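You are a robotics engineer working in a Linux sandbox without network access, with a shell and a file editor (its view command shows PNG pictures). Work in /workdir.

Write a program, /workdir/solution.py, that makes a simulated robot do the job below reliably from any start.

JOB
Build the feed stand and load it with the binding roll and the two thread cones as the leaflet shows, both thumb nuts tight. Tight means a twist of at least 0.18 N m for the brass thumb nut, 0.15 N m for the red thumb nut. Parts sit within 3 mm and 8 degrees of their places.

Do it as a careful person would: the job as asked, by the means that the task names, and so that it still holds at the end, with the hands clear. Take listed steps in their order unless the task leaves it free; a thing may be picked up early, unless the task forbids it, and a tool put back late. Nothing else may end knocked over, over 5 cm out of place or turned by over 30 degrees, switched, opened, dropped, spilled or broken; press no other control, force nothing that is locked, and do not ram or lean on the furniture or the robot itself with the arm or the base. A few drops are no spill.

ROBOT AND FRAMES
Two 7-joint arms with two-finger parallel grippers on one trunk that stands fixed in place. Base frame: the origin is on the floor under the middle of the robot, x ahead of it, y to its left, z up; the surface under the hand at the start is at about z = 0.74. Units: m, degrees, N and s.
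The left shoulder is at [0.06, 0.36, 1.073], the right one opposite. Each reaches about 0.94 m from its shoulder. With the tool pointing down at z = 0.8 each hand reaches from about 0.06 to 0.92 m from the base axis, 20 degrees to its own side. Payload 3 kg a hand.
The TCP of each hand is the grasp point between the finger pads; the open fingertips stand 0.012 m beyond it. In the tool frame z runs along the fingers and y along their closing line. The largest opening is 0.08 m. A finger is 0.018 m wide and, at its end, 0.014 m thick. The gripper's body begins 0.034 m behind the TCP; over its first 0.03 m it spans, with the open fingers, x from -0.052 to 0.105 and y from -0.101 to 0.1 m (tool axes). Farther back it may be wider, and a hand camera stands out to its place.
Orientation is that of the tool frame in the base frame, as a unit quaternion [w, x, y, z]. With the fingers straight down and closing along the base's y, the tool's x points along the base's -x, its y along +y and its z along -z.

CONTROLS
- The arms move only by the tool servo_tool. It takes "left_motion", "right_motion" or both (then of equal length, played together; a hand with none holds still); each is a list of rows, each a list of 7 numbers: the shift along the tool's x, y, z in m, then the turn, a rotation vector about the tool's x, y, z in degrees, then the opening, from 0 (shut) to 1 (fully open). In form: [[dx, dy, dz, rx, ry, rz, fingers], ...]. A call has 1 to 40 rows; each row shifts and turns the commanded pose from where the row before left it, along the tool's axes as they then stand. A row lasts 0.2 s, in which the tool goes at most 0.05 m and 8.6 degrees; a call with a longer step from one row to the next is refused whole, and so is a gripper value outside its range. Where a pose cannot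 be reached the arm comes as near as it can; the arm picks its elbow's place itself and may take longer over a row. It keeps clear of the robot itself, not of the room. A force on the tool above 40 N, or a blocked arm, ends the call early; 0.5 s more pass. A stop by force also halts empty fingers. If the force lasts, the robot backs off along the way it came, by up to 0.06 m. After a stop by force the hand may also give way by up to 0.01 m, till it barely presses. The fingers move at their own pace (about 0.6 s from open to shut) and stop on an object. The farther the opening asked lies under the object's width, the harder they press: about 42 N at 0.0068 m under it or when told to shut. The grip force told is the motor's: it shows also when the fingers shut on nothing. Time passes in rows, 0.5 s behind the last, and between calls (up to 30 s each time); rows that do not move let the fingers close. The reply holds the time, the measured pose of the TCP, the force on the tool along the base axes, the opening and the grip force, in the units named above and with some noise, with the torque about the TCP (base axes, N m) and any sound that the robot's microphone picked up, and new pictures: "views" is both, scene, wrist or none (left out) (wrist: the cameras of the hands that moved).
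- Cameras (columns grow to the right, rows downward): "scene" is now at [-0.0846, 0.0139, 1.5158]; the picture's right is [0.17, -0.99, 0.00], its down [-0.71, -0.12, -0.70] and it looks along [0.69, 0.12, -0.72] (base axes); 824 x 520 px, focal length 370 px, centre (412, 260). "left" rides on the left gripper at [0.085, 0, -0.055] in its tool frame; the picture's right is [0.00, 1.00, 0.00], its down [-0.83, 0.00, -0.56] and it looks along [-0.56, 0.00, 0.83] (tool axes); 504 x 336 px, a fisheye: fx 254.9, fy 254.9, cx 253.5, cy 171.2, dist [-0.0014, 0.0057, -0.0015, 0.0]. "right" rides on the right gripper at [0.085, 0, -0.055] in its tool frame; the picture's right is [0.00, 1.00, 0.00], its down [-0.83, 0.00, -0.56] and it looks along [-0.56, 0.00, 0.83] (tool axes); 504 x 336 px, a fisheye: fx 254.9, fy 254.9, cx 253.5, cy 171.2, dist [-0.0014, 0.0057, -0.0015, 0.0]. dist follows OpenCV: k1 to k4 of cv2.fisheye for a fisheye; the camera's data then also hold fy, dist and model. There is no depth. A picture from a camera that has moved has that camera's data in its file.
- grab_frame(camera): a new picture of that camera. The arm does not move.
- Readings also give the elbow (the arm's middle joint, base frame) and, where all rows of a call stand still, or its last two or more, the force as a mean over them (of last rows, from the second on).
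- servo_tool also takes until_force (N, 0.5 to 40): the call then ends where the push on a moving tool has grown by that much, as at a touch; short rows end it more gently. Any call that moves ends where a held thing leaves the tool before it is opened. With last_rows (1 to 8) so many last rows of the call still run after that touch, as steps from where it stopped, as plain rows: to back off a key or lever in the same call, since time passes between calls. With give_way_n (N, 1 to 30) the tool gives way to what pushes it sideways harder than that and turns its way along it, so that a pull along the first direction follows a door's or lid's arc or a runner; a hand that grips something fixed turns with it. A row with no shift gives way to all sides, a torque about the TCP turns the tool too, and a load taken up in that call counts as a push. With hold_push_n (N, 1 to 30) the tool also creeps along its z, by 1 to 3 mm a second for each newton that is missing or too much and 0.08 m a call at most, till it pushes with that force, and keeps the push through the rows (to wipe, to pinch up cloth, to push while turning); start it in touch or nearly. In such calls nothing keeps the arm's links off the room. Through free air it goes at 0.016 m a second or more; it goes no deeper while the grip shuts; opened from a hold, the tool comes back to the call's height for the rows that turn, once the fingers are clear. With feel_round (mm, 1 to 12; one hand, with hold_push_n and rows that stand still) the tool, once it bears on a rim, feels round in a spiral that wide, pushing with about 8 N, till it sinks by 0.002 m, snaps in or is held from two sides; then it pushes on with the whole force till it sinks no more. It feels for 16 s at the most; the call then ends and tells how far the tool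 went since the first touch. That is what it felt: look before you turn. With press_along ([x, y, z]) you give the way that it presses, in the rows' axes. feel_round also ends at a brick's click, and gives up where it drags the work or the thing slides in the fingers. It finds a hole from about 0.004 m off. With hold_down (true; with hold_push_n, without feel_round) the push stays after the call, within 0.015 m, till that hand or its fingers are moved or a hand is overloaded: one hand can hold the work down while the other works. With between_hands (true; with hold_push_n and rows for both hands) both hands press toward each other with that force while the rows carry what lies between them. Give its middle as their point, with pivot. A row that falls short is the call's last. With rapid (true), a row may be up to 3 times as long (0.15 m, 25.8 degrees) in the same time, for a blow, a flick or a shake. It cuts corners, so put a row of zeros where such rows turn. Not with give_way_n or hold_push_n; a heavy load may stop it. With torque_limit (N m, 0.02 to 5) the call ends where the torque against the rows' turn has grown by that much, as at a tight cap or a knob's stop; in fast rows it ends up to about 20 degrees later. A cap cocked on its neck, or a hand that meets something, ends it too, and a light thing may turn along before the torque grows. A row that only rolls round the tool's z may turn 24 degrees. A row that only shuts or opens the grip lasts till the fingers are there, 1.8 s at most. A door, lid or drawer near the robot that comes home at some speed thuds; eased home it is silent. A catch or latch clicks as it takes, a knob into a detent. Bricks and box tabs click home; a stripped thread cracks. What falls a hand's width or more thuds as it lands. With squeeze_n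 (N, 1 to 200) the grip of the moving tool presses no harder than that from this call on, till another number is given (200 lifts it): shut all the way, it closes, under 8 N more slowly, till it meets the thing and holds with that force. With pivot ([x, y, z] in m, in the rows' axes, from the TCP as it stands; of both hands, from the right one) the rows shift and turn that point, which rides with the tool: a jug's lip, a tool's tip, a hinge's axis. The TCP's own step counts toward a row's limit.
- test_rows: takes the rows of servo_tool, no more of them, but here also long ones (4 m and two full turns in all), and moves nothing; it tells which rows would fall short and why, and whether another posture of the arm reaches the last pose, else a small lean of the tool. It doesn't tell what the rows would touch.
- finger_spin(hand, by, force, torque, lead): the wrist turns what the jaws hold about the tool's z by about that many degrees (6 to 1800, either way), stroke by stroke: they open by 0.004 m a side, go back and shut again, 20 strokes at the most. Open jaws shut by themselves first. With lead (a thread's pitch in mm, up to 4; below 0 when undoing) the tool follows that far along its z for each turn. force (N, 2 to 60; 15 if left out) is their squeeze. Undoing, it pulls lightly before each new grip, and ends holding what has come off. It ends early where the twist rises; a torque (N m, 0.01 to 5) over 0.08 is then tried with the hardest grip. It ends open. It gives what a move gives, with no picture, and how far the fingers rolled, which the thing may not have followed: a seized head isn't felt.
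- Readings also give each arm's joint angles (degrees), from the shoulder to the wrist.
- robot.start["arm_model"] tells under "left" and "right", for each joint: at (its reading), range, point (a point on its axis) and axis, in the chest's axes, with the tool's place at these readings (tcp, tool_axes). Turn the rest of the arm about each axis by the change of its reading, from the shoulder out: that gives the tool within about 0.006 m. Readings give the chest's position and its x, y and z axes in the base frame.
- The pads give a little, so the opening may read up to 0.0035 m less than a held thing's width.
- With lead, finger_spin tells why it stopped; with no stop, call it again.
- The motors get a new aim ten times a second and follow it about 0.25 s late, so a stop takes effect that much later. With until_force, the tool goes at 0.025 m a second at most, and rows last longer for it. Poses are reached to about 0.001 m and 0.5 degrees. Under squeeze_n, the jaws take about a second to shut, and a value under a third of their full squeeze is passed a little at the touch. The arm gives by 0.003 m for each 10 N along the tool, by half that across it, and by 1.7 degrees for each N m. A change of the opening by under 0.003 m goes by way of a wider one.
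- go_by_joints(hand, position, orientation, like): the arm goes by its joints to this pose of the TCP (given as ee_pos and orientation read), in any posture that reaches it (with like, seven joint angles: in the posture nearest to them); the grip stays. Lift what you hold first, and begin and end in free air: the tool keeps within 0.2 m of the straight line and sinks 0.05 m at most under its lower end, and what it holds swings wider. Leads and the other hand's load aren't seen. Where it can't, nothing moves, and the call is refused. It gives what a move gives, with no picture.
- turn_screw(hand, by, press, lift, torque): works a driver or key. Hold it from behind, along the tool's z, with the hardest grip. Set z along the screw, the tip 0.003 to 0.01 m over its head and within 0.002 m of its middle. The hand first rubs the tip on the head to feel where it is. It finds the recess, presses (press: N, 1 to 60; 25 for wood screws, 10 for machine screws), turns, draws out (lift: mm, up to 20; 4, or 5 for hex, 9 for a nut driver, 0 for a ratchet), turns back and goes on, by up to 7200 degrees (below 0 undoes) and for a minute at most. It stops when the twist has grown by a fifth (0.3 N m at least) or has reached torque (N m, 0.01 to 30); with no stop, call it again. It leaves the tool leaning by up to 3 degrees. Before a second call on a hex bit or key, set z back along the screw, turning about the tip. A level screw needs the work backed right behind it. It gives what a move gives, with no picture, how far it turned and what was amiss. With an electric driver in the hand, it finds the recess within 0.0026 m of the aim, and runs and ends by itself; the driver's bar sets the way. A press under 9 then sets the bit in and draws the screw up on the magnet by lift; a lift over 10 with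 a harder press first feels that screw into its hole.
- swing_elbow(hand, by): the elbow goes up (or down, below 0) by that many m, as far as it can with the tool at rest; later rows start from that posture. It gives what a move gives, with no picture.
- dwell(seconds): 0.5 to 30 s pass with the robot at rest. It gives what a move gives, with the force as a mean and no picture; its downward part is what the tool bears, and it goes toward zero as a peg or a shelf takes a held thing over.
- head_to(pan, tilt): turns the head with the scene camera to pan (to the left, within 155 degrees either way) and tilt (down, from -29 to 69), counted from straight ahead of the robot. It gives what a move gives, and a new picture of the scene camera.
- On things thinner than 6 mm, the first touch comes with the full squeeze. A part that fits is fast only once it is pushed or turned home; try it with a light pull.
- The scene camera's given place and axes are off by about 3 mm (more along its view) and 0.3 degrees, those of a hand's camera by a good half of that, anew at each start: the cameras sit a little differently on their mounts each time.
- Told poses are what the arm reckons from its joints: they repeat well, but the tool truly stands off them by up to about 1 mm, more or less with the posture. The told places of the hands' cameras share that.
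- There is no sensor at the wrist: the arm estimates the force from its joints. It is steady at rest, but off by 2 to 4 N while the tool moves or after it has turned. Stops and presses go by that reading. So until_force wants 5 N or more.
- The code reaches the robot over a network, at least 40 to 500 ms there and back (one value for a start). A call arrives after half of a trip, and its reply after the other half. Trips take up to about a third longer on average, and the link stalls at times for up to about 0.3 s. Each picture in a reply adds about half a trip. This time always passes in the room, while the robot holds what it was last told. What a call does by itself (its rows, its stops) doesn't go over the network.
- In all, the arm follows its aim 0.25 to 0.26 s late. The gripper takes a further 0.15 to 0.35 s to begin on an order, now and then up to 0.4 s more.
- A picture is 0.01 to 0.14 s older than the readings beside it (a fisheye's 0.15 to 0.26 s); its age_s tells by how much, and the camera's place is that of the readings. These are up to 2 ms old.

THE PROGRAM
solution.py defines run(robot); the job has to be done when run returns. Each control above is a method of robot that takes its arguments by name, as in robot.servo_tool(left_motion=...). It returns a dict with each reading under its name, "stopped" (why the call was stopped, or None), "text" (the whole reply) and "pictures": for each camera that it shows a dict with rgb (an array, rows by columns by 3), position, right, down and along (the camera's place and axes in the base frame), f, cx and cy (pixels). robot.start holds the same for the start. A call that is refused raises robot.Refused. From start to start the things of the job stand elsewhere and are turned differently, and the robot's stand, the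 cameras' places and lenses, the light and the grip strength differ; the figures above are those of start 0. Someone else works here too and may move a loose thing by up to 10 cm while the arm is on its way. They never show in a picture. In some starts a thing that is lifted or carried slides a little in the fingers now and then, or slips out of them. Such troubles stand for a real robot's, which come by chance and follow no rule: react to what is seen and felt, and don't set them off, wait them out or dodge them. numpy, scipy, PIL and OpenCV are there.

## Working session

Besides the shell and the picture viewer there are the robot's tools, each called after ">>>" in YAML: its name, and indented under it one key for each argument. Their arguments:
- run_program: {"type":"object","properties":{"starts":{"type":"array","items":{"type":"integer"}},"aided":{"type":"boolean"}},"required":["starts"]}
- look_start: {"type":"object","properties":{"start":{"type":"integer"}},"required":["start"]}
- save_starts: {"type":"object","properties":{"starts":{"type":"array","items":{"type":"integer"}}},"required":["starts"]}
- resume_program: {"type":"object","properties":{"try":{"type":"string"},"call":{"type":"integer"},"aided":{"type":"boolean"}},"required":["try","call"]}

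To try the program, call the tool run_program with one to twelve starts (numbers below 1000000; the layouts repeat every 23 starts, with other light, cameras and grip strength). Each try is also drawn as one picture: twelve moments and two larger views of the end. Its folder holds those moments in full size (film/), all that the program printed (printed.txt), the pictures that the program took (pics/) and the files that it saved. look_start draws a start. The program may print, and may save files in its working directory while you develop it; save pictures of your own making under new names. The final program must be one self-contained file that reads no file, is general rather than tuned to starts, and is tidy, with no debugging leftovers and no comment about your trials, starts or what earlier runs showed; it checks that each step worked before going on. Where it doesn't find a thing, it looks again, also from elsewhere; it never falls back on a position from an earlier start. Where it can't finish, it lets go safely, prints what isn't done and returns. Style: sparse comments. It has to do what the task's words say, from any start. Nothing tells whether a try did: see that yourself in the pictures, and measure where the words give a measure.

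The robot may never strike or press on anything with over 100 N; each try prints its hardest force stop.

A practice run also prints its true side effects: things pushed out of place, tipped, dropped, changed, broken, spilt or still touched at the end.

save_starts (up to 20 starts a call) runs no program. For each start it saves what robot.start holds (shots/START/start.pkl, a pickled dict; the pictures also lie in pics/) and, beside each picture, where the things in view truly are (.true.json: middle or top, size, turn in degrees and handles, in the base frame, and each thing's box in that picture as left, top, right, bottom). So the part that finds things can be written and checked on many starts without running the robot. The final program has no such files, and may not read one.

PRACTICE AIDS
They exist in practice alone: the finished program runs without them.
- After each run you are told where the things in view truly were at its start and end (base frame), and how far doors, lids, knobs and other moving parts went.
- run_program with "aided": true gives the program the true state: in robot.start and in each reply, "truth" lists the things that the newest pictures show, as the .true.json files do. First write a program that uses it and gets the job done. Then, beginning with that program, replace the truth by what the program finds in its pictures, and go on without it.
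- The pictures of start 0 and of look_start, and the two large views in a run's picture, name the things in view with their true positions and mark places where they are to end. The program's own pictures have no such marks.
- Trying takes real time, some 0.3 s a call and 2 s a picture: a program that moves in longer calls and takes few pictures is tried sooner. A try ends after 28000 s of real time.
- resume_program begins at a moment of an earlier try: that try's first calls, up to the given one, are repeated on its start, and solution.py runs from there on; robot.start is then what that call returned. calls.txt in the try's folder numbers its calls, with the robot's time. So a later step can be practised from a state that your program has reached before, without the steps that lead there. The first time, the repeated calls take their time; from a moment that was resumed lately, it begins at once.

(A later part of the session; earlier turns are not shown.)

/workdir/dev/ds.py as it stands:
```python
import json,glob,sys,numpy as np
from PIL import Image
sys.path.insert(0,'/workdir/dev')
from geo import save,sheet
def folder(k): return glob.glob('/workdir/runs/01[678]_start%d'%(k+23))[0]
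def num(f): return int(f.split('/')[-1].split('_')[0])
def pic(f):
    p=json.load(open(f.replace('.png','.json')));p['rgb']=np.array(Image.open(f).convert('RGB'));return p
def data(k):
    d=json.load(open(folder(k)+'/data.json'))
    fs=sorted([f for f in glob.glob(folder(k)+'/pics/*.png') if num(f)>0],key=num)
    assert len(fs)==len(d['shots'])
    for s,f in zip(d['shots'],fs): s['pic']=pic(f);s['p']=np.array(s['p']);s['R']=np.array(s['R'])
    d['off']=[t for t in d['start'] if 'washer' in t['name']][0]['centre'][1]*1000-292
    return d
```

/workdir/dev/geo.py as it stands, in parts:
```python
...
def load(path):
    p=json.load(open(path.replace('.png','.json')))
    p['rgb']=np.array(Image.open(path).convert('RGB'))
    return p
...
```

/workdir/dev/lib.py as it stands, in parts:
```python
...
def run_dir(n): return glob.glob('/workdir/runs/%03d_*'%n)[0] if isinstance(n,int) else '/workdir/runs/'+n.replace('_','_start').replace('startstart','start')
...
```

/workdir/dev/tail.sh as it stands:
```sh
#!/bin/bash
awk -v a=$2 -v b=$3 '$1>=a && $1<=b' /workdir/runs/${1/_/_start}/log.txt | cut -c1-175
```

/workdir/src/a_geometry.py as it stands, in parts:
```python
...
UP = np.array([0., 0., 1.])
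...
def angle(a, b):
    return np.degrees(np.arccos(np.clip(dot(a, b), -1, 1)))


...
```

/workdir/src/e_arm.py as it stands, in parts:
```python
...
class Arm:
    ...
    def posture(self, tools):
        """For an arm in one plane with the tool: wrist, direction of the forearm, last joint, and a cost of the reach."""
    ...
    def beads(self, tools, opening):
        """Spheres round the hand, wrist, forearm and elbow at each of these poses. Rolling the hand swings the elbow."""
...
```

```bash
cd /workdir/dev && ./tail.sh 023_5 433 520 | grep stroke; ./tail.sh 023_5 140 240 | grep -v "host base"; ./tail.sh 023_1 556 640 | grep -v "stroke 11" | head -30
```

```text
 438  1100     stroke 11 w 25.6 F [-3.2, 4.6, 6.3] M [-0.57, -0.57, -0.53] z 958.3 11.1
 443  1112     stroke 11 w 25.6 F [-0.6, 3.7, 5.6] M [-0.54, -0.37, -0.57] z 957.8 10.3
 448  1124     stroke 11 w 25.6 F [-1.3, 4.2, 4.6] M [-0.63, -0.43, -0.63] z 956.6 10.7
 454  1139     stroke 11 w 25.6 F [-0.7, 2.7, 3.6] M [-0.39, -0.22, -0.74] z 957.5 10.5
 459  1151     stroke 11 w 25.6 F [-0.9, 3.5, 5.3] M [-0.47, -0.4, -0.6] z 956.4 10.4
 464  1163     stroke 11 w 25.6 F [-1.3, 3.0, 5.2] M [-0.47, -0.46, -0.72] z 956.7 10.6
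 470  1177     stroke 11 w 25.6 F [-0.3, 1.5, 4.9] M [-0.37, -0.22, -0.67] z 955.2 9.7
 475  1190     stroke 11 w 25.6 F [-1.3, 3.3, 5.7] M [-0.47, -0.44, -0.72] z 954.7 9.8
 480  1204     stroke 11 w 25.2 F [-0.4, 2.0, 4.4] M [-0.43, -0.06, -0.6] z 954.6 9.7
 486  1219     stroke 11 w 25.2 F [-2.9, 1.7, 5.8] M [-0.52, -0.52, -0.7] z 953.5 11.3
 491  1231     stroke 11 w 25.2 F [-1.2, 0.3, 4.2] M [-0.42, -0.26, -0.71] z 953.1 10.9
 496  1243     stroke 11 w 25.2 F [-0.4, 1.7, 5.9] M [-0.49, -0.11, -0.6] z 952.7 10.2
 502  1258     stroke 11 w 25.2 F [-1.3, 1.0, 5.3] M [-0.45, -0.3, -0.61] z 954.1 11.3
 507  1270     stroke 11 w 25.2 F [-1.7, 2.2, 5.0] M [-0.55, -0.24, -0.55] z 952.8 10.8
 512  1282     stroke 11 w 25.6 F [-1.2, 1.9, 4.9] M [-0.47, -0.36, -0.6] z 952.0 10.2
 518  1297     stroke 11 w 25.6 F [0.1, 1.6, 3.8] M [-0.62, -0.24, -0.62] z 953.8 10.5
 143   385     stroke 11 w 32.0 F [-5.0, -4.1, 5.8] M [0.28, -0.37, 0.22] z 848.5 9.9
 148   398     stroke 11 w 31.6 F [-5.7, 0.2, 6.4] M [0.18, -0.48, 0.22] z 847.7 9.8
 151   405   onpost brass nut [0.0, -0.3, 5.1] t0.1 score 0.86 share 0.65 
 154   412     stroke 11 w 31.6 F [-9.8, -2.8, 5.4] M [0.03, -0.46, 0.19] z 847.5 10.5
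 159   425     stroke 11 w 30.8 F [-5.1, -5.4, 5.5] M [0.11, -0.44, 0.12] z 846.3 9.4
 164   438     stroke 11 w 30.8 F [-5.9, -2.5, 5.6] M [0.19, -0.41, 0.26] z 846.0 9.8
 167   446   onpost brass nut [0.0, -0.2, 2.7] t0.1 score 0.84 share 0.64 
 170   454     stroke 11 w 30.8 F [-6.6, -2.5, 6.3] M [0.14, -0.53, 0.19] z 844.6 10.0
 175   467     stroke 11 w 30.8 F [-6.4, -2.6, 6.5] M [0.06, -0.53, 0.27] z 844.0 10.7
 180   480     stroke 11 w 30.8 F [-11.0, -1.6, 6.9] M [0.17, -0.41, 0.28] z 843.0 10.0
 181   483 TROUBLE the left arm refused a move: row 1 steps farther than a row can; nothing moved
 186   503   onpost brass nut [-0.1, -0.5, 0.3] t0.2 score 0.76 share 0.64 
 190   516     stroke 11 w 32.0 F [-6.4, -0.3, 7.0] M [-0.15, -0.33, 0.14] z 844.8 10.9
 195   528 STOPPED stopped in row 12 (left hand): the force on the tool passed its limit at 40 N (the readings are from after the stop); the commanded pose is now the measured
 195   528     stroke 11 w 31.6 F [-4.8, -4.6, 5.5] M [0.46, -0.31, 0.15] z 844.0 12.5
 200   541     stroke 11 w 31.6 F [-6.2, -1.0, 5.2] M [0.09, -0.4, 0.05] z 844.3 11.5
 203   548   onpost brass nut [-0.1, -0.2, 0.0] t0.2 score 0.82 share 0.69 
 206   555     stroke 11 w 31.2 F [-6.2, -4.7, 7.6] M [0.26, -0.61, 0.25] z 844.2 11.3
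 211   568     stroke 11 w 31.2 F [-7.3, -1.3, 7.0] M [0.22, -0.37, 0.26] z 844.4 11.1
 216   580     stroke 11 w 31.2 F [-7.0, -2.7, 6.2] M [0.28, -0.68, 0.24] z 844.3 10.2
 219   587   onpost brass nut [0.1, -0.3, -0.1] t0.2 score 0.83 share 0.68 
 226   601     stroke 34 w 31.6 F [-1.0, -0.4, 1.7] M [-0.12, 0.03, 0.34] z 844.1 25.9
 227   603 twist [-0.11, 0.27, -0.09, 0.1, 0.15] [-0.01  0.08  0.19]
 235   618     stroke 34 w 31.6 F [-5.0, -4.3, 4.2] M [0.21, -0.15, 0.18] z 844.1 26.1
 236   620 twist [0.06, 0.4, 0.14, 0.15, 0.14] [ 0.17 -0.33  0.04]
 237   622 twists [np.float64(0.27), np.float64(0.4)]
 238   623   onpost brass nut [-0.2, -0.0, 0.0] t0.2 score 0.78 share 0.68 
 238   623 PLAN pin pin left cost 0.3 pitch 0 from [593.0, -155.0, 751.0] 
 239   628   inspect pin [-0.4, 1.4, -0.1] [-0.1, 0.2, -0.0] score 0.81 share 0.31 TRUE-est [0.4, -1.1, 0.7] tilt 0
 240   632   inspect pin [0.2, -0.7, -0.5] [0.3, -0.0, -0.0] score 0.84 share 0.28 TRUE-est [0.3, -0.2, 1.2] tilt 0
 556  1204   host base [-0.1, -0.0, -0.3] [-0.0, -0.0, 0.1] share 0.66 at [693.9, 60.9, 752.6] t0.1
 556  1204   host mast [0.2, 0.0, -0.0] [-0.0, 0.1, -0.1] share 0.47 at [739.9, -10.7, 766.2] t0.9
 556  1204   onpost red nut [-0.2, -0.1, 2.2] t0.5 score 0.78 share 0.41 
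 556  1204 TROUBLE the red nut does not go down
 563  1223   onpost red nut [-1.1, -0.7, 2.7] t0.7 score 0.85 share 0.38 
 580  1259   host base [-0.2, -0.4, -0.3] [-0.0, -0.0, -0.0] share 0.65 at [693.7, 60.5, 752.4] t0.1
 580  1259   host mast [0.7, -0.4, -0.0] [0.1, 0.2, -0.1] share 0.59 at [739.6, -11.1, 766.0] t1.0
 580  1259   onpost red nut [0.1, -0.2, 5.1] t0.7 score 0.75 share 0.42 
 596  1295   host base [-1.1, 1.4, 0.1] [0.0, -0.0, 0.3] share 0.60 at [692.6, 62.0, 752.5] t0.1
 596  1295   host mast [0.6, -1.4, -0.0] [0.5, 0.2, -0.3] share 0.57 at [739.0, -9.2, 766.0] t1.1
 596  1295   onpost red nut [0.3, -0.2, 5.2] t0.8 score 0.75 share 0.39 
 612  1329   host base [0.8, -0.7, -0.3] [-0.0, -0.0, -0.2] share 0.66 at [693.5, 61.2, 752.2] t0.1
 612  1329   host mast [0.1, 0.9, -0.0] [-0.3, 0.0, -0.2] share 0.60 at [739.5, -10.2, 765.8] t1.2
 612  1329   onpost red nut [0.2, -0.2, 6.0] t0.9 score 0.83 share 0.45 
 628  1362   host base [-0.4, -0.6, -0.1] [-0.0, -0.0, -0.0] share 0.59 at [693.1, 60.7, 752.1] t0.1
 628  1362   host mast [0.4, 0.5, -0.0] [-0.2, 0.1, -0.2] share 0.60 at [739.1, -10.8, 765.8] t1.4
 628  1362   onpost red nut [0.2, -0.3, 6.4] t1.2 score 0.83 share 0.38 
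```

```bash
cd /workdir/dev && grep -B6 -A6 "STOPPED\|fell short" ../runs/023_start2/log.txt | cut -c1-200 | head -50; echo; grep -A12 "PLAN roller" ../runs/023_start12/log.txt | cut -c1-170 | head -60
```

```text
  54   158   down left 0.3 F [-0.3, -1.0, -1.1] z 808.4 
  57   163   onpost washer [0.1, -0.1, -0.7] t0.2 score 1.01 share 0.78 TRUE-est [-0.9, -0.6, -0.5] tilt 0
  57   163 PLAN white flange white flange left cost 2.3 pitch 9 from [842.0, 455.0, 752.0] 
  58   169   inspect white flange [-0.5, 0.6, -0.4] [0.2, -0.3, 0.0] score 0.75 share 0.26 TRUE-est [-0.5, -1.3, -1.4] tilt 11
  59   172   inspect white flange [-0.1, 0.2, -0.1] [0.1, 0.1, -0.0] score 0.75 share 0.24 TRUE-est [-0.4, -1.5, -1.4] tilt 11
  62   177   grip w 36.7 (38.0) F [-1.7, -0.5, 1.6] 22.7
  64   181 STOPPED stopped in row 7 (left hand): the held thing left the tool; the commanded pose is now the measured one [828.8, 434.3, 893.6]
  64   181 TROUBLE the white flange slipped out of the fingers
  69   194   onpost white flange [0.0, -0.0, -1.5] t0.1 score 0.07 share 0.03 TRUE-est [147.2, 354.3, -18.2] tilt 10
  69   194 found white flange 0.84 [843.7, 464.4, 750.0] t9 False
  69   194 PLAN white flange white flange left cost 2.4 pitch 9 from [844.0, 464.0, 750.0] 
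  70   200 STOPPED stopped in row 20 (left hand): the force on the tool passed its limit at 40 N (the readings are from after the stop); the commanded pose is now the measured one [827.4, 450.9, 905.7
  70   200 TROUBLE the left arm was stopped: stopped in row 20 (left hand): the force on the tool passed its limit at 40 N (the readings are from after the stop); the commanded pose is now the measure
  72   202 PLAN white flange white flange left cost 2.4 pitch 9 from [844.0, 464.0, 750.0] 
  73   206 TROUBLE the left arm fell short
  75   209 PLAN white flange white flange left cost 2.4 pitch 9 from [844.0, 464.0, 750.0] 
  76   212   inspect white flange [-0.6, -0.0, 0.6] [-0.1, -0.2, 0.0] score 0.75 share 0.27 TRUE-est [-0.1, -0.8, -1.1] tilt 10
  77   215   inspect white flange [0.1, -0.0, 0.2] [-0.1, 0.1, -0.0] score 0.77 share 0.25 TRUE-est [-0.1, -0.8, -1.3] tilt 10
  80   220   grip w 36.7 (38.0) F [0.4, -0.7, 1.5] 22.5
  82   229   hold firm [-0.6, 0.1, 0.3] [-0.0, -0.0, 0.0] slid [-0.7, 0.1, 0.4] [-0.1, -0.1, 0.0] [0.1, 0.1]  TRUE-est [-0.4, -0.8, -1.1] tilt 0
  82   229   host base [0.5, -0.1, 0.2] [0.0, 0.0, 0.1] share 0.61 at [696.0, 10.6, 753.4] t0.1

  27    84 PLAN roller roller left cost 0.9 pitch 0 from [593.0, 295.0, 763.0] 
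  28   103   inspect roller [0.1, -0.3, 0.5] [0.0, -0.1, -0.0] score 0.78 share 0.18 TRUE-est [0.2, 0.3, -2.1] tilt 0
  29   106   inspect roller [-0.1, 0.2, 0.2] [-0.0, -0.1, -0.0] score 0.81 share 0.18 TRUE-est [0.3, 0.1, -2.3] tilt 0
  32   111   grip w 21.6 (16.0) F [-0.3, 0.8, -1.7] 16.7
  32   111 TROUBLE the fingers missed the roller
  37   126   onpost roller [0.0, 0.0, 38.3] t0.1 score 0.10 share 0.09 TRUE-est [-45.9, 203.7, -42.4] tilt 0
  37   126 found roller 0.87 [592.9, 294.4, 762.4] t0 True
  37   126 PLAN roller roller left cost 0.9 pitch 0 from [593.0, 294.0, 762.0] 
  38   130   inspect roller [-0.1, -0.1, 0.1] [-0.0, -0.0, -0.0] score 0.77 share 0.19 TRUE-est [0.3, -0.2, -1.6] tilt 0
  39   133   inspect roller [-0.1, 0.4, 0.6] [-0.1, -0.0, -0.0] score 0.79 share 0.18 TRUE-est [0.3, -0.6, -2.2] tilt 0
  42   138   grip w 21.6 (16.0) F [0.2, -0.3, 2.0] 20.8
  42   138 TROUBLE the fingers missed the roller
  47   153   onpost roller [0.1, 0.0, 38.3] t0.1 score 0.11 share 0.08 TRUE-est [-46.0, 204.7, -42.4] tilt 0
  47   153 found roller 0.88 [592.9, 294.8, 762.5] t0 True
  47   153 PLAN roller roller left cost 0.9 pitch 0 from [593.0, 295.0, 762.0] 
  48   157   inspect roller [0.0, -0.1, 0.5] [-0.0, -0.1, -0.0] score 0.81 share 0.18 TRUE-est [0.2, 0.3, -2.0] tilt 0
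  49   161   inspect roller [-0.1, 0.4, 0.4] [0.1, -0.1, 0.0] score 0.81 share 0.18 TRUE-est [0.3, -0.1, -2.4] tilt 0
  52   166   grip w 21.6 (16.0) F [-2.1, 0.0, 0.3] 16.6
  52   166 TROUBLE the fingers missed the roller
  57   181   onpost roller [0.1, 0.0, 38.3] t0.1 score 0.10 share 0.06 TRUE-est [-46.0, 204.7, -42.4] tilt 0
  57   181 found roller 0.89 [592.9, 294.7, 762.4] t0 True
  57   181 PLAN roller roller left cost 0.9 pitch 0 from [593.0, 295.0, 762.0] 
  58   185   inspect roller [-0.2, -0.4, 0.3] [-0.1, -0.0, -0.0] score 0.79 share 0.18 TRUE-est [0.3, 0.6, -1.8] tilt 0
  59   188   inspect roller [0.0, 0.2, 0.5] [-0.1, -0.1, 0.0] score 0.80 share 0.17 TRUE-est [0.3, 0.4, -2.2] tilt 0
  62   193   grip w 21.6 (16.0) F [0.0, 1.2, -1.5] 20.7
  62   193 TROUBLE the fingers missed the roller
  64   196 STOPPED stopped in row 2 (left hand): the arm was blocked; the commanded pose is now the measured one [592.2, 293.3, 786.6]
  67   207   onpost roller [0.1, 0.0, 38.4] t0.1 score 0.10 share 0.07 TRUE-est [-45.0, 203.7, -42.5] tilt 0
  67   207 found roller 0.87 [593.5, 294.2, 762.5] t0 True
  67   207 PLAN roller roller left cost 0.9 pitch 0 from [593.0, 294.0, 762.0] 
  68   211   inspect roller [0.3, -0.0, 0.3] [0.0, -0.1, -0.0] score 0.76 share 0.17 TRUE-est [0.3, -0.2, -1.8] tilt 0
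  69   215   inspect roller [-0.0, 0.1, 0.1] [0.0, -0.1, 0.0] score 0.80 share 0.18 TRUE-est [0.4, -0.2, -1.9] tilt 0
  73   221 STOPPED stopped in row 1 (left hand): the arm was blocked (forearm on something outside); the commanded pose is now the measured one [594.2, 293.9, 784.2]
  73   221   grip w 14.6 (16.0) F [0.9, -1.2, 0.0] 19.9
  75   230   hold firm [-0.8, 0.1, -0.8] [-0.0, -0.2, 0.0] slid [-6.0, 0.1, 5.3] [-0.1, 3.3, -0.0] [0.03, 0.05]  TRUE-est [0.4, 0.4, -1.6] tilt 2
  75   230   host base [-0.2, -0.4, 1.0] [-0.1, -0.0, 0.0] share 0.81 at [695.0, 59.9, 753.9] t0.1
  77   232   AIM roller true miss [0.2, 0.1] tool [0.21, -0.06] believed [-0.23, 0.69] tilt 2
  78   235   entry left 0.5 F [-1.7, 3.5, 3.3] z 815.4 
  80   238   down left 1.2 F [-3.0, 2.9, 4.3] z 786.7 
  83   243   onpost roller [-0.0, 0.0, 1.5] t0.1 score 0.01 share 0.00 TRUE-est [-0.8, 5.1, 94.5] tilt 2
  83   243 TROUBLE the roller does not sit in its place
  86   250 STOPPED stopped in row 15 (left hand): the arm was blocked (hand on something outside); the commanded pose is now the measured one [619.8, 200.7, 1058.8]
```

```bash
cd /workdir/dev && cat > t42.py <<'E'
from lib import *
A={s:Arm(Fake,s) for s in ('left','right')}
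def show(n,a,b):
    r=pickle.load(open(run_dir(n)+'/rec.pkl','rb'))
    print(n)
    for c,side,goal,tool,F,w,j,opt,el in r['moves']:
        if a<=c<=b:
            arm=A[side];bd=arm.beads(tool[None],w)[0];wr,fo,roll,cost=arm.posture(tool[None])
            print(c,side[0],np.round(tool[:3,3]),'lean %d'%angle(tool[:3,2],-UP),'roll %d'%roll[0],'elbow',np.round(1000*np.array(el)),'model',np.round(bd[-1,:3]),np.round(j).astype(int).tolist(),'sw %d'%(j[2]+0.18*j[6]+8))
show('023_2',56,76);show('023_5',178,203);show('023_12',26,50)
E
python t42.py
```

```text
023_2
56 l [696. 111. 829.] lean 0 roll -38 elbow [ 310.  260. 1257.] model [ 365.  275. 1316.] [22, 41, 0, 96, 0, 43, -39] sw 0
57 l [695. 111. 913.] lean 0 roll -38 elbow [ 284.  272. 1293.] model [ 331.  284. 1360.] [22, 33, 0, 96, 0, 51, -39] sw 0
58 l [842. 472. 840.] lean 3 roll 101 elbow [ 379.  362. 1145.] model [ 410.  314. 1231.] [6, 64, -27, 57, 30, 62, 90] sw -3
59 l [840. 464. 799.] lean 3 roll 62 elbow [ 382.  363. 1130.] model [ 420.  349. 1212.] [5, 66, -23, 58, 27, 57, 52] sw -5
60 l [841. 462. 791.] lean 4 roll 62 elbow [ 382.  364. 1125.] model [ 421.  351. 1205.] [5, 67, -23, 58, 28, 56, 52] sw -5
61 l [841. 459. 772.] lean 4 roll 61 elbow [ 384.  364. 1112.] model [ 425.  349. 1193.] [5, 70, -22, 56, 28, 55, 51] sw -4
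62 l [841. 459. 772.] lean 3 roll 61 elbow [ 384.  365. 1111.] model [ 425.  349. 1191.] [5, 70, -22, 56, 28, 56, 52] sw -4
63 l [841. 467. 816.] lean 3 roll 61 elbow [ 380.  366. 1138.] model [ 416.  354. 1220.] [5, 65, -23, 58, 27, 58, 51] sw -5
64 l [829. 434. 894.] lean 3 roll 47 elbow [ 361.  351. 1200.] model [ 394.  358. 1282.] [7, 53, -21, 67, 22, 61, 38] sw -6
65 l [828. 436. 892.] lean 3 roll 47 elbow [ 361.  351. 1200.] model [ 394.  359. 1280.] [7, 53, -21, 67, 22, 61, 38] sw -6
66 l [828. 436. 923.] lean 3 roll 47 elbow [ 356.  352. 1212.] model [ 385.  359. 1294.] [7, 51, -22, 66, 22, 64, 38] sw -6
67 l [796. 430. 992.] lean 0 roll 69 elbow [ 329.  336. 1257.] model [ 353.  327. 1343.] [13, 42, -28, 72, 20, 70, 60] sw -8
68 l [797. 430. 993.] lean 0 roll -19 elbow [ 326.  363. 1263.] model [ 353.  403. 1342.] [3, 40, -12, 72, 8, 69, -24] sw -8
69 l [797. 430. 993.] lean 0 roll -129 elbow [ 323.  394. 1263.] model [ 353.  504. 1341.] [-9, 40, 5, 72, -3, 69, -129] sw -10
70 l [827. 451. 906.] lean 2 roll 8 elbow [ 360.  360. 1202.] model [ 392.  387. 1283.] [5, 53, -19, 65, 16, 63, 2] sw -10
71 l [827. 450. 906.] lean 1 roll 8 elbow [ 360.  361. 1202.] model [ 392.  389. 1283.] [5, 53, -18, 65, 16, 63, 2] sw -10
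72 l [827. 451. 934.] lean 1 roll 8 elbow [ 355.  362. 1213.] model [ 383.  389. 1295.] [5, 51, -18, 64, 16, 66, 2] sw -10
73 l [ 830.  459. 1108.] lean 2 roll 39 elbow [ 366.  398. 1180.] model [ 356.  363. 1264.] [-3, 57, -17, 26, 14, 95, 37] sw -1
74 l [ 830.  459. 1108.] lean 2 roll 39 elbow [ 366.  398. 1180.] model [ 356.  363. 1264.] [-3, 57, -17, 26, 14, 95, 37] sw -1
75 l [ 829.  459. 1111.] lean 2 roll 39 elbow [ 363.  395. 1190.] model [ 353.  363. 1276.] [-3, 55, -14, 29, 12, 94, 37] sw 0
76 l [843. 478. 838.] lean 3 roll 101 elbow [ 377.  378. 1150.] model [ 411.  311. 1230.] [1, 62, -18, 58, 19, 59, 94] sw 7
023_5
178 l [696. 160. 844.] lean 0 roll 66 elbow [ 288.  235. 1270.] model [ 361.  205. 1334.] [35, 39, -19, 100, 17, 44, 56] sw -1
179 l [696. 161. 844.] lean 0 roll 66 elbow [ 288.  235. 1270.] model [ 361.  205. 1334.] [35, 39, -19, 100, 17, 44, 56] sw -1
180 l [694. 160. 843.] lean 0 roll -173 elbow [ 324.  349. 1266.] model [ 360.  420. 1334.] [-5, 40, 26, 100, -23, 46, -159] sw 5
181 l [694. 160. 843.] lean 0 roll -173 elbow [ 324.  349. 1266.] model [ 360.  421. 1334.] [-5, 40, 26, 100, -23, 46, -160] sw 4
182 l [694. 160. 843.] lean 0 roll -173 elbow [ 324.  349. 1266.] model [ 360.  421. 1334.] [-5, 40, 26, 100, -23, 46, -160] sw 4
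183 l [695. 161. 900.] lean 0 roll -173 elbow [ 304.  351. 1290.] model [ 335.  416. 1363.] [-7, 35, 28, 99, -20, 51, -161] sw 7
184 l [666. 170. 993.] lean 0 roll 69 elbow [ 229.  297. 1345.] model [ 275.  249. 1415.] [23, 19, -6, 105, 3, 56, 68] sw 13
185 l [666. 169. 993.] lean 0 roll -19 elbow [ 236.  312. 1344.] model [ 275.  301. 1414.] [13, 19, 5, 104, -3, 56, -18] sw 9
186 l [667. 170. 993.] lean 0 roll -130 elbow [ 243.  334. 1342.] model [ 277.  380. 1414.] [-1, 20, 20, 104, -7, 57, -125] sw 5
187 l [695. 161. 869.] lean 0 roll 67 elbow [ 285.  256. 1285.] model [ 349.  210. 1348.] [29, 35, -13, 100, 10, 46, 61] sw 5
188 l [695. 161. 844.] lean 0 roll 67 elbow [ 294.  252. 1274.] model [ 360.  204. 1334.] [29, 38, -13, 100, 11, 44, 61] sw 6
189 l [695. 161. 844.] lean 0 roll 67 elbow [ 294.  252. 1274.] model [ 360.  204. 1334.] [29, 38, -13, 100, 11, 44, 61] sw 6
190 l [695. 160. 845.] lean 0 roll -172 elbow [ 327.  363. 1261.] model [ 360.  421. 1335.] [-10, 42, 31, 99, -28, 47, -156] sw 10
191 l [695. 161. 845.] lean 0 roll -172 elbow [ 327.  363. 1261.] model [ 360.  421. 1335.] [-10, 42, 31, 99, -28, 47, -156] sw 10
192 l [695. 161. 844.] lean 0 roll 68 elbow [ 294.  252. 1274.] model [ 360.  202. 1334.] [29, 38, -13, 100, 11, 44, 62] sw 6
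193 l [695. 161. 844.] lean 0 roll 67 elbow [ 294.  253. 1274.] model [ 360.  205. 1334.] [28, 38, -12, 100, 11, 44, 61] sw 6
194 l [695. 161. 844.] lean 0 roll 66 elbow [ 294.  253. 1274.] model [ 360.  206. 1335.] [28, 38, -12, 100, 11, 44, 60] sw 6
195 l [695. 161. 844.] lean 0 roll -141 elbow [ 323.  350. 1266.] model [ 361.  394. 1335.] [-6, 40, 26, 100, -23, 45, -128] sw 10
196 l [695. 161. 844.] lean 0 roll -141 elbow [ 323.  350. 1266.] model [ 361.  394. 1335.] [-6, 40, 26, 100, -23, 45, -128] sw 10
197 l [695. 161. 844.] lean 0 roll 66 elbow [ 294.  254. 1274.] model [ 361.  207. 1335.] [28, 38, -12, 100, 11, 44, 60] sw 6
198 l [695. 160. 844.] lean 0 roll 67 elbow [ 295.  252. 1273.] model [ 360.  203. 1333.] [28, 38, -12, 100, 10, 44, 61] sw 6
199 l [694. 161. 844.] lean 0 roll 67 elbow [ 294.  253. 1273.] model [ 360.  203. 1334.] [28, 38, -12, 100, 10, 44, 61] sw 6
200 l [696. 161. 844.] lean 0 roll -172 elbow [ 328.  363. 1260.] model [ 360.  419. 1334.] [-10, 42, 31, 99, -29, 47, -155] sw 11
201 l [695. 160. 844.] lean 0 roll -172 elbow [ 328.  363. 1260.] model [ 360.  418. 1334.] [-10, 42, 31, 99, -29, 47, -155] sw 11
202 l [694. 160. 844.] lean 0 roll 67 elbow [ 295.  254. 1273.] model [ 361.  204. 1333.] [28, 38, -12, 100, 10, 44, 61] sw 7
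203 l [695. 161. 871.] lean 0 roll 67 elbow [ 285.  257. 1286.] model [ 348.  210. 1349.] [29, 35, -13, 100, 10, 46, 62] sw 6
023_12
26 r [ 590. -371. 1118.] lean 0 roll 1 elbow [ 115. -355. 1395.] model [ 146. -362. 1472.] [-15, -5, 13, 117, 1, 68, -2] sw 21
27 r [ 590. -370. 1120.] lean 0 roll 1 elbow [ 115. -362. 1395.] model [ 145. -362. 1472.] [1, -5, -2, 117, 0, 68, -1] sw 5
28 l [594. 295. 854.] lean 0 roll -62 elbow [ 238.  339. 1346.] model [ 306.  375. 1390.] [6, 19, 1, 130, -1, 31, -62] sw -2
29 l [592. 294. 812.] lean 0 roll 7 elbow [ 260.  306. 1326.] model [ 335.  321. 1366.] [20, 25, -12, 129, 11, 27, -1] sw -3
30 l [592. 295. 804.] lean 0 roll 7 elbow [ 264.  305. 1322.] model [ 341.  321. 1360.] [19, 26, -11, 129, 12, 26, -1] sw -3
31 l [593. 295. 784.] lean 0 roll 6 elbow [ 276.  302. 1310.] model [ 354.  314. 1347.] [19, 29, -11, 128, 12, 24, -2] sw -2
32 l [593. 295. 784.] lean 0 roll 6 elbow [ 276.  302. 1311.] model [ 354.  314. 1347.] [19, 29, -11, 128, 12, 24, -1] sw -2
33 l [592. 295. 784.] lean 0 roll 6 elbow [ 276.  302. 1311.] model [ 354.  314. 1347.] [19, 29, -11, 128, 12, 24, -1] sw -2
34 l [593. 295. 900.] lean 0 roll 6 elbow [ 207.  323. 1362.] model [ 272.  326. 1414.] [22, 13, -15, 130, 5, 37, 3] sw -6
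35 l [562. 298. 993.] lean 0 roll 70 elbow [ 135.  353. 1391.] model [ 186.  318. 1454.] [26, -1, -19, 132, 0, 49, 70] sw 2
36 l [563. 299. 993.] lean 0 roll -19 elbow [ 135.  353. 1391.] model [ 187.  352. 1454.] [25, -1, -18, 132, 0, 49, -20] sw -13
37 l [563. 299. 993.] lean 0 roll -130 elbow [ 135.  353. 1391.] model [ 187.  394. 1454.] [25, -1, -18, 132, 0, 49, -130] sw -33
38 l [593. 295. 853.] lean 0 roll -62 elbow [ 232.  293. 1342.] model [ 306.  375. 1390.] [32, 21, -24, 130, 15, 32, -74] sw -29
39 l [593. 294. 812.] lean 0 roll 7 elbow [ 250.  250. 1315.] model [ 335.  320. 1365.] [42, 29, -32, 128, 31, 30, -14] sw -26
40 l [593. 294. 804.] lean 0 roll 7 elbow [ 254.  248. 1311.] model [ 341.  320. 1360.] [41, 30, -31, 128, 32, 30, -15] sw -25
41 l [593. 295. 784.] lean 0 roll 6 elbow [ 266.  245. 1299.] model [ 354.  318. 1347.] [39, 33, -29, 127, 34, 28, -17] sw -23
42 l [592. 295. 784.] lean 0 roll 6 elbow [ 266.  246. 1299.] model [ 354.  318. 1347.] [39, 33, -29, 127, 34, 28, -17] sw -23
43 l [592. 295. 784.] lean 0 roll 6 elbow [ 266.  246. 1299.] model [ 354.  318. 1347.] [39, 33, -29, 127, 34, 28, -17] sw -23
44 l [592. 295. 900.] lean 0 roll 6 elbow [ 201.  281. 1357.] model [ 272.  330. 1415.] [49, 17, -42, 130, 18, 39, -6] sw -35
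45 l [564. 298. 993.] lean 0 roll 70 elbow [ 137.  359. 1390.] model [ 188.  316. 1453.] [60, -2, -53, 132, -2, 49, 72] sw -32
46 l [562. 298. 993.] lean 0 roll -20 elbow [ 136.  365. 1391.] model [ 186.  353. 1454.] [69, -3, -62, 133, -4, 49, -18] sw -57
47 l [563. 300. 993.] lean 0 roll -130 elbow [ 137.  370. 1390.] model [ 187.  394. 1454.] [76, -4, -69, 132, -5, 49, -127] sw -83
48 l [593. 295. 854.] lean 0 roll -63 elbow [ 216.  201. 1312.] model [ 306.  377. 1391.] [63, 33, -55, 127, 43, 41, -92] sw -63
49 l [593. 295. 812.] lean 0 roll 7 elbow [ 225.  153. 1264.] model [ 335.  319. 1365.] [67, 45, -58, 125, 59, 44, -31] sw -55
50 l [593. 295. 804.] lean 0 roll 6 elbow [ 229.  152. 1260.] model [ 340.  319. 1361.] [66, 46, -56, 125, 60, 43, -32] sw -54
```

```bash
cd /workdir && for s in 3 16; do grep -B6 "slipped" runs/023_start$s/log.txt | cut -c1-190; echo; done; grep -h "slipped" runs/02[0-3]_*/log.txt | cut -c1-100; grep -h -A3 "PLAN white" runs/02[2-3]_*/log.txt | grep "PLAN\|grip" | cut -c1-100; cd dev; cat > t43.py <<'E'
from lib import *
for n,a,b in (('023_3',0,110),('023_16',0,90)):
    r=pickle.load(open(run_dir(n)+'/rec.pkl','rb'))
    for c,side,goal,tool,F,w,j,opt,el in r['moves']:
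        if a<=c<=b and c>55 and w<42: print(n,c,np.round(tool[:3,3]),np.round(goal[:3,3]),F,round(w,1),opt)
E
python t43.py
```

```text
  61   161   onpost washer [0.3, -0.1, 0.1] t0.2 score 1.01 share 0.81 TRUE-est [-0.8, 0.0, -1.7] tilt 0
  61   161 PLAN white flange white flange left cost 1.7 pitch 0 from [838.0, 508.0, 754.0] 
  62   166   inspect white flange [-1.1, 0.4, -0.6] [0.3, -0.4, 0.0] score 0.76 share 0.27 TRUE-est [-0.2, -0.3, -2.2] tilt 0
  63   169   inspect white flange [0.1, -0.1, 0.1] [0.1, 0.1, -0.0] score 0.73 share 0.21 TRUE-est [-0.3, -0.2, -2.3] tilt 0
  66   174   grip w 37.4 (38.0) F [-0.2, -0.8, 0.5] 23.0
  67   176 STOPPED stopped in row 5 (left hand): the held thing left the tool; the commanded pose is now the measured one [838.6, 508.3, 816.3]
  67   176 TROUBLE the white flange slipped out of the fingers
--
  72   190 found white flange 0.76 [838.8, 509.5, 753.0] t0 False
  72   190 PLAN white flange white flange left cost 1.7 pitch 0 from [839.0, 509.0, 753.0] 
  73   197   inspect white flange [-0.3, -0.2, 0.3] [-0.3, -0.0, -0.0] score 0.74 share 0.26 TRUE-est [-0.5, -0.3, -2.0] tilt 0
  74   200   inspect white flange [0.1, -0.1, 0.2] [0.0, 0.2, -0.0] score 0.72 share 0.21 TRUE-est [-0.6, -0.3, -2.2] tilt 0
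  77   205   grip w 37.0 (38.0) F [-2.1, -0.5, 2.8] 21.5
  78   207 STOPPED stopped in row 5 (left hand): the held thing left the tool; the commanded pose is now the measured one [838.6, 509.0, 815.6]
  78   207 TROUBLE the white flange slipped out of the fingers

  57   162   onpost washer [-0.1, -0.2, -0.3] t0.0 score 1.01 share 0.81 TRUE-est [0.5, 0.1, 0.8] tilt 0
  57   162 PLAN white flange white flange left cost 1.2 pitch 0 from [811.0, 536.0, 751.0] 
  58   168   inspect white flange [0.5, -0.5, -0.1] [0.3, -0.3, 0.0] score 0.84 share 0.26 TRUE-est [0.4, 0.3, -0.0] tilt 0
  59   172   inspect white flange [0.1, -0.1, 0.2] [-0.0, 0.2, -0.0] score 0.84 share 0.25 TRUE-est [0.2, 0.4, -0.3] tilt 0
  62   177   grip w 37.3 (38.0) F [1.1, 1.3, 0.2] 23.1
  63   179 STOPPED stopped in row 5 (left hand): the held thing left the tool; the commanded pose is now the measured one [811.3, 536.2, 812.6]
  63   179 TROUBLE the white flange slipped out of the fingers

  63   179 TROUBLE the white flange slipped out of the fingers
  64   181 TROUBLE the white flange slipped out of the fingers
  67   176 TROUBLE the white flange slipped out of the fingers
  78   207 TROUBLE the white flange slipped out of the fingers
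  57   153 PLAN white flange white flange left cost 0.8 pitch 0 from [790.0, 485.0, 753.0] 
  62   168   grip w 37.8 (38.0) F [-0.9, 0.3, -0.1] 21.5
  57   153 PLAN white flange white flange left cost 1.2 pitch 0 from [811.0, 536.0, 752.0] 
  62   166   grip w 36.9 (38.0) F [0.9, 0.0, -1.7] 23.3
  57   172 PLAN white flange white flange left cost 0.8 pitch 0 from [804.0, 483.0, 751.0] 
  62   188   grip w 37.6 (38.0) F [2.8, 0.9, 1.8] 26.3
  57   159 PLAN white flange white flange left cost 0.8 pitch 0 from [752.0, 429.0, 750.0] 
  62   174   grip w 37.5 (38.0) F [1.0, -0.9, -0.5] 21.6
  57   154 PLAN white flange white flange left cost 0.8 pitch 0 from [780.0, 450.0, 752.0] 
  62   165   grip w 37.7 (38.0) F [-0.4, 0.4, 0.2] 22.9
  57   156 PLAN white flange white flange left cost 0.8 pitch 0 from [790.0, 485.0, 753.0] 
  62   170   grip w 37.8 (38.0) F [0.0, 1.4, 0.2] 19.8
  57   162 PLAN white flange white flange left cost 1.2 pitch 0 from [811.0, 536.0, 751.0] 
  62   177   grip w 37.3 (38.0) F [1.1, 1.3, 0.2] 23.1
  68   194 PLAN white flange white flange left cost 1.1 pitch 0 from [811.0, 539.0, 750.0] 
  73   209   grip w 37.4 (38.0) F [0.4, -0.2, 0.9] 23.5
  57   163 PLAN white flange white flange left cost 2.3 pitch 9 from [842.0, 455.0, 752.0] 
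  62   177   grip w 36.7 (38.0) F [-1.7, -0.5, 1.6] 22.7
  69   194 PLAN white flange white flange left cost 2.4 pitch 9 from [844.0, 464.0, 750.0] 
  72   202 PLAN white flange white flange left cost 2.4 pitch 9 from [844.0, 464.0, 750.0] 
  75   209 PLAN white flange white flange left cost 2.4 pitch 9 from [844.0, 464.0, 750.0] 
  80   220   grip w 36.7 (38.0) F [0.4, -0.7, 1.5] 22.5
  61   161 PLAN white flange white flange left cost 1.7 pitch 0 from [838.0, 508.0, 754.0] 
  66   174   grip w 37.4 (38.0) F [-0.2, -0.8, 0.5] 23.0
  72   190 PLAN white flange white flange left cost 1.7 pitch 0 from [839.0, 509.0, 753.0] 
  77   205   grip w 37.0 (38.0) F [-2.1, -0.5, 2.8] 21.5
  83   222 PLAN white flange white flange left cost 1.6 pitch 0 from [839.0, 510.0, 753.0] 
  88   237   grip w 37.0 (38.0) F [-0.5, 0.6, 2.2] 21.7
  61   187 PLAN white flange white flange left cost 0.8 pitch 0 from [803.0, 483.0, 751.0] 
  66   205   grip w 37.6 (38.0) F [-0.8, -1.6, 3.5] 26.0
  57   161 PLAN white flange white flange left cost 0.8 pitch 0 from [752.0, 429.0, 750.0] 
  62   176   grip w 37.5 (38.0) F [-0.2, 0.1, 1.9] 21.6
023_3 66 [838. 509. 770.] [838. 509. 770.] [-0.2 -0.8  0.5] 37.4 {'squeeze_n': 25}
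023_3 67 [839. 508. 816.] [838. 509. 815.] [-1.  -0.5  0.9] 7.8 {}
023_3 68 [839. 508. 816.] [839. 508. 816.] [-0.8 -0.2  1.3] 18.5 {}
023_3 69 [838. 508. 899.] [839. 508. 900.] [-0.6  0.   0.7] 18.5 {}
023_3 70 [787. 499. 994.] [787. 498. 993.] [ 1.7 -0.2  2.1] 18.5 {}
023_3 71 [787. 499. 993.] [787. 498. 993.] [ 0.3 -0.9  0.8] 18.5 {}
023_3 72 [787. 499. 993.] [787. 498. 993.] [-1.6 -0.6 -0.6] 18.5 {}
023_3 77 [839. 509. 772.] [838. 510. 772.] [-2.1 -0.5  2.8] 37.0 {'squeeze_n': 25}
023_3 78 [839. 509. 816.] [839. 509. 817.] [-0.5  0.4 -0.6] 7.4 {}
023_3 79 [839. 509. 816.] [839. 509. 816.] [-0.7  0.2 -0.5] 18.5 {}
023_3 80 [838. 509. 900.] [839. 509. 900.] [-0.4  0.4 -1.2] 18.5 {}
023_3 81 [788. 499. 993.] [787. 499. 993.] [ 0.4 -0.1  0.3] 18.5 {}
023_3 82 [787. 499. 994.] [787. 499. 993.] [-0.4 -0.5 -1.7] 18.5 {}
023_3 83 [787. 499. 992.] [787. 499. 993.] [-2.7 -0.3 -3.2] 18.5 {}
023_3 88 [839. 509. 771.] [839. 509. 771.] [-0.5  0.6  2.2] 37.0 {'squeeze_n': 25}
023_3 89 [838. 509. 816.] [839. 509. 816.] [ 0.4 -0.9  1.3] 37.0 {}
023_3 90 [695. 211. 908.] [695. 210. 907.] [-1.6 -0.2  0.5] 37.0 {}
023_3 91 [696. 210. 862.] [696. 210. 862.] [-0.2 -0.4  1. ] 37.0 {}
023_3 93 [696. 210. 850.] [696. 210. 850.] [ 0.2  0.7 -1. ] 37.0 {'until_force': 7}
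023_3 94 [696. 210. 812.] [696. 210. 812.] [-0.5 -0.3  0.4] 37.0 {'until_force': 9}
023_3 95 [696. 210. 808.] [696. 210. 808.] [-0.5 -0.9  0.2] 37.0 {'until_force': 8}
023_3 99 [ 591.  370. 1120.] [ 590.  370. 1120.] [ 1.1  0.6 -0.7] 40.3 {}
023_3 100 [ 590.  370. 1120.] [ 590.  370. 1120.] [ 0.4  0.3 -1. ] 40.3 {}
023_3 101 [792. 366. 848.] [792. 364. 849.] [-1.   0.8 -1.2] 40.3 {}
023_3 102 [792. 365. 806.] [792. 365. 807.] [-2.4  0.3 -3.1] 40.3 {}
023_3 103 [792. 365. 799.] [792. 364. 799.] [-2.2 -0.2 -3.2] 40.3 {}
023_3 104 [792. 364. 778.] [792. 364. 779.] [ 1.6 -0.2  1.1] 40.3 {'until_force': 10}
023_3 105 [792. 364. 778.] [792. 364. 778.] [ 1.5 -0.2  1.2] 28.9 {'squeeze_n': 40}
023_3 106 [791. 364. 824.] [792. 364. 823.] [ 0.  -0.6  0.5] 28.9 {}
023_3 107 [676. 244. 912.] [677. 244. 913.] [ 1.3 -0.4 -0.2] 28.9 {}
023_3 108 [677. 243. 869.] [676. 243. 869.] [1.5 0.3 0.4] 28.9 {}
023_3 110 [676. 244. 858.] [676. 243. 857.] [-0.5  0.3 -0.6] 28.9 {'until_force': 7}
023_16 62 [811. 535. 768.] [811. 535. 768.] [1.1 1.3 0.2] 37.3 {'squeeze_n': 25}
023_16 63 [811. 536. 813.] [811. 536. 813.] [0.6 0.2 0.4] 0.0 {}
023_16 64 [811. 536. 813.] [811. 536. 813.] [1.  0.3 0.4] 11.0 {}
023_16 65 [812. 537. 900.] [811. 536. 900.] [ 1.3  0.4 -1.3] 11.0 {}
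023_16 66 [780. 529. 993.] [780. 529. 993.] [ 3.4  3.9 -0.2] 11.0 {}
023_16 67 [780. 529. 993.] [780. 529. 993.] [-1.2 -1.2  0.4] 11.0 {}
023_16 68 [780. 529. 993.] [780. 529. 993.] [-3.9 -6.2 -1. ] 11.0 {}
023_16 73 [811. 539. 769.] [812. 539. 769.] [ 0.4 -0.2  0.9] 37.4 {'squeeze_n': 25}
023_16 74 [812. 538. 814.] [811. 539. 814.] [ 1.1 -0.4 -1.9] 37.4 {}
023_16 75 [697. 210. 904.] [695. 210. 905.] [-3.1 -6.6 -0.3] 37.4 {}
023_16 76 [694. 208. 861.] [695. 210. 861.] [-4.4 -7.1  0. ] 37.4 {}
023_16 78 [695. 210. 849.] [695. 210. 849.] [ 0.4  0.2 -0.2] 37.4 {'until_force': 7}
023_16 79 [695. 210. 811.] [695. 210. 811.] [-1.8 -1.9 -0.7] 37.4 {'until_force': 9}
023_16 80 [695. 210. 809.] [695. 210. 807.] [-0.5 -2.8 -0.7] 37.4 {'until_force': 8}
023_16 84 [814. 382. 846.] [814. 381. 846.] [-0.4  2.1 -1.1] 40.5 {}
023_16 85 [814. 380. 804.] [814. 380. 805.] [ 3.   7.1 -0.3] 40.5 {}
023_16 86 [814. 380. 797.] [814. 380. 797.] [3.3 6.3 0. ] 40.5 {}
023_16 87 [814. 380. 778.] [814. 380. 777.] [-0.1 -1.1 -0.9] 40.5 {'until_force': 10}
023_16 88 [814. 380. 777.] [814. 380. 778.] [-0.5 -1.  -0.8] 28.8 {'squeeze_n': 40}
023_16 89 [814. 381. 822.] [814. 380. 822.] [-0.9 -0.3 -0.8] 28.8 {}
023_16 90 [728. 230. 913.] [728. 230. 913.] [-2.8 -5.7 -1. ] 28.8 {}
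```

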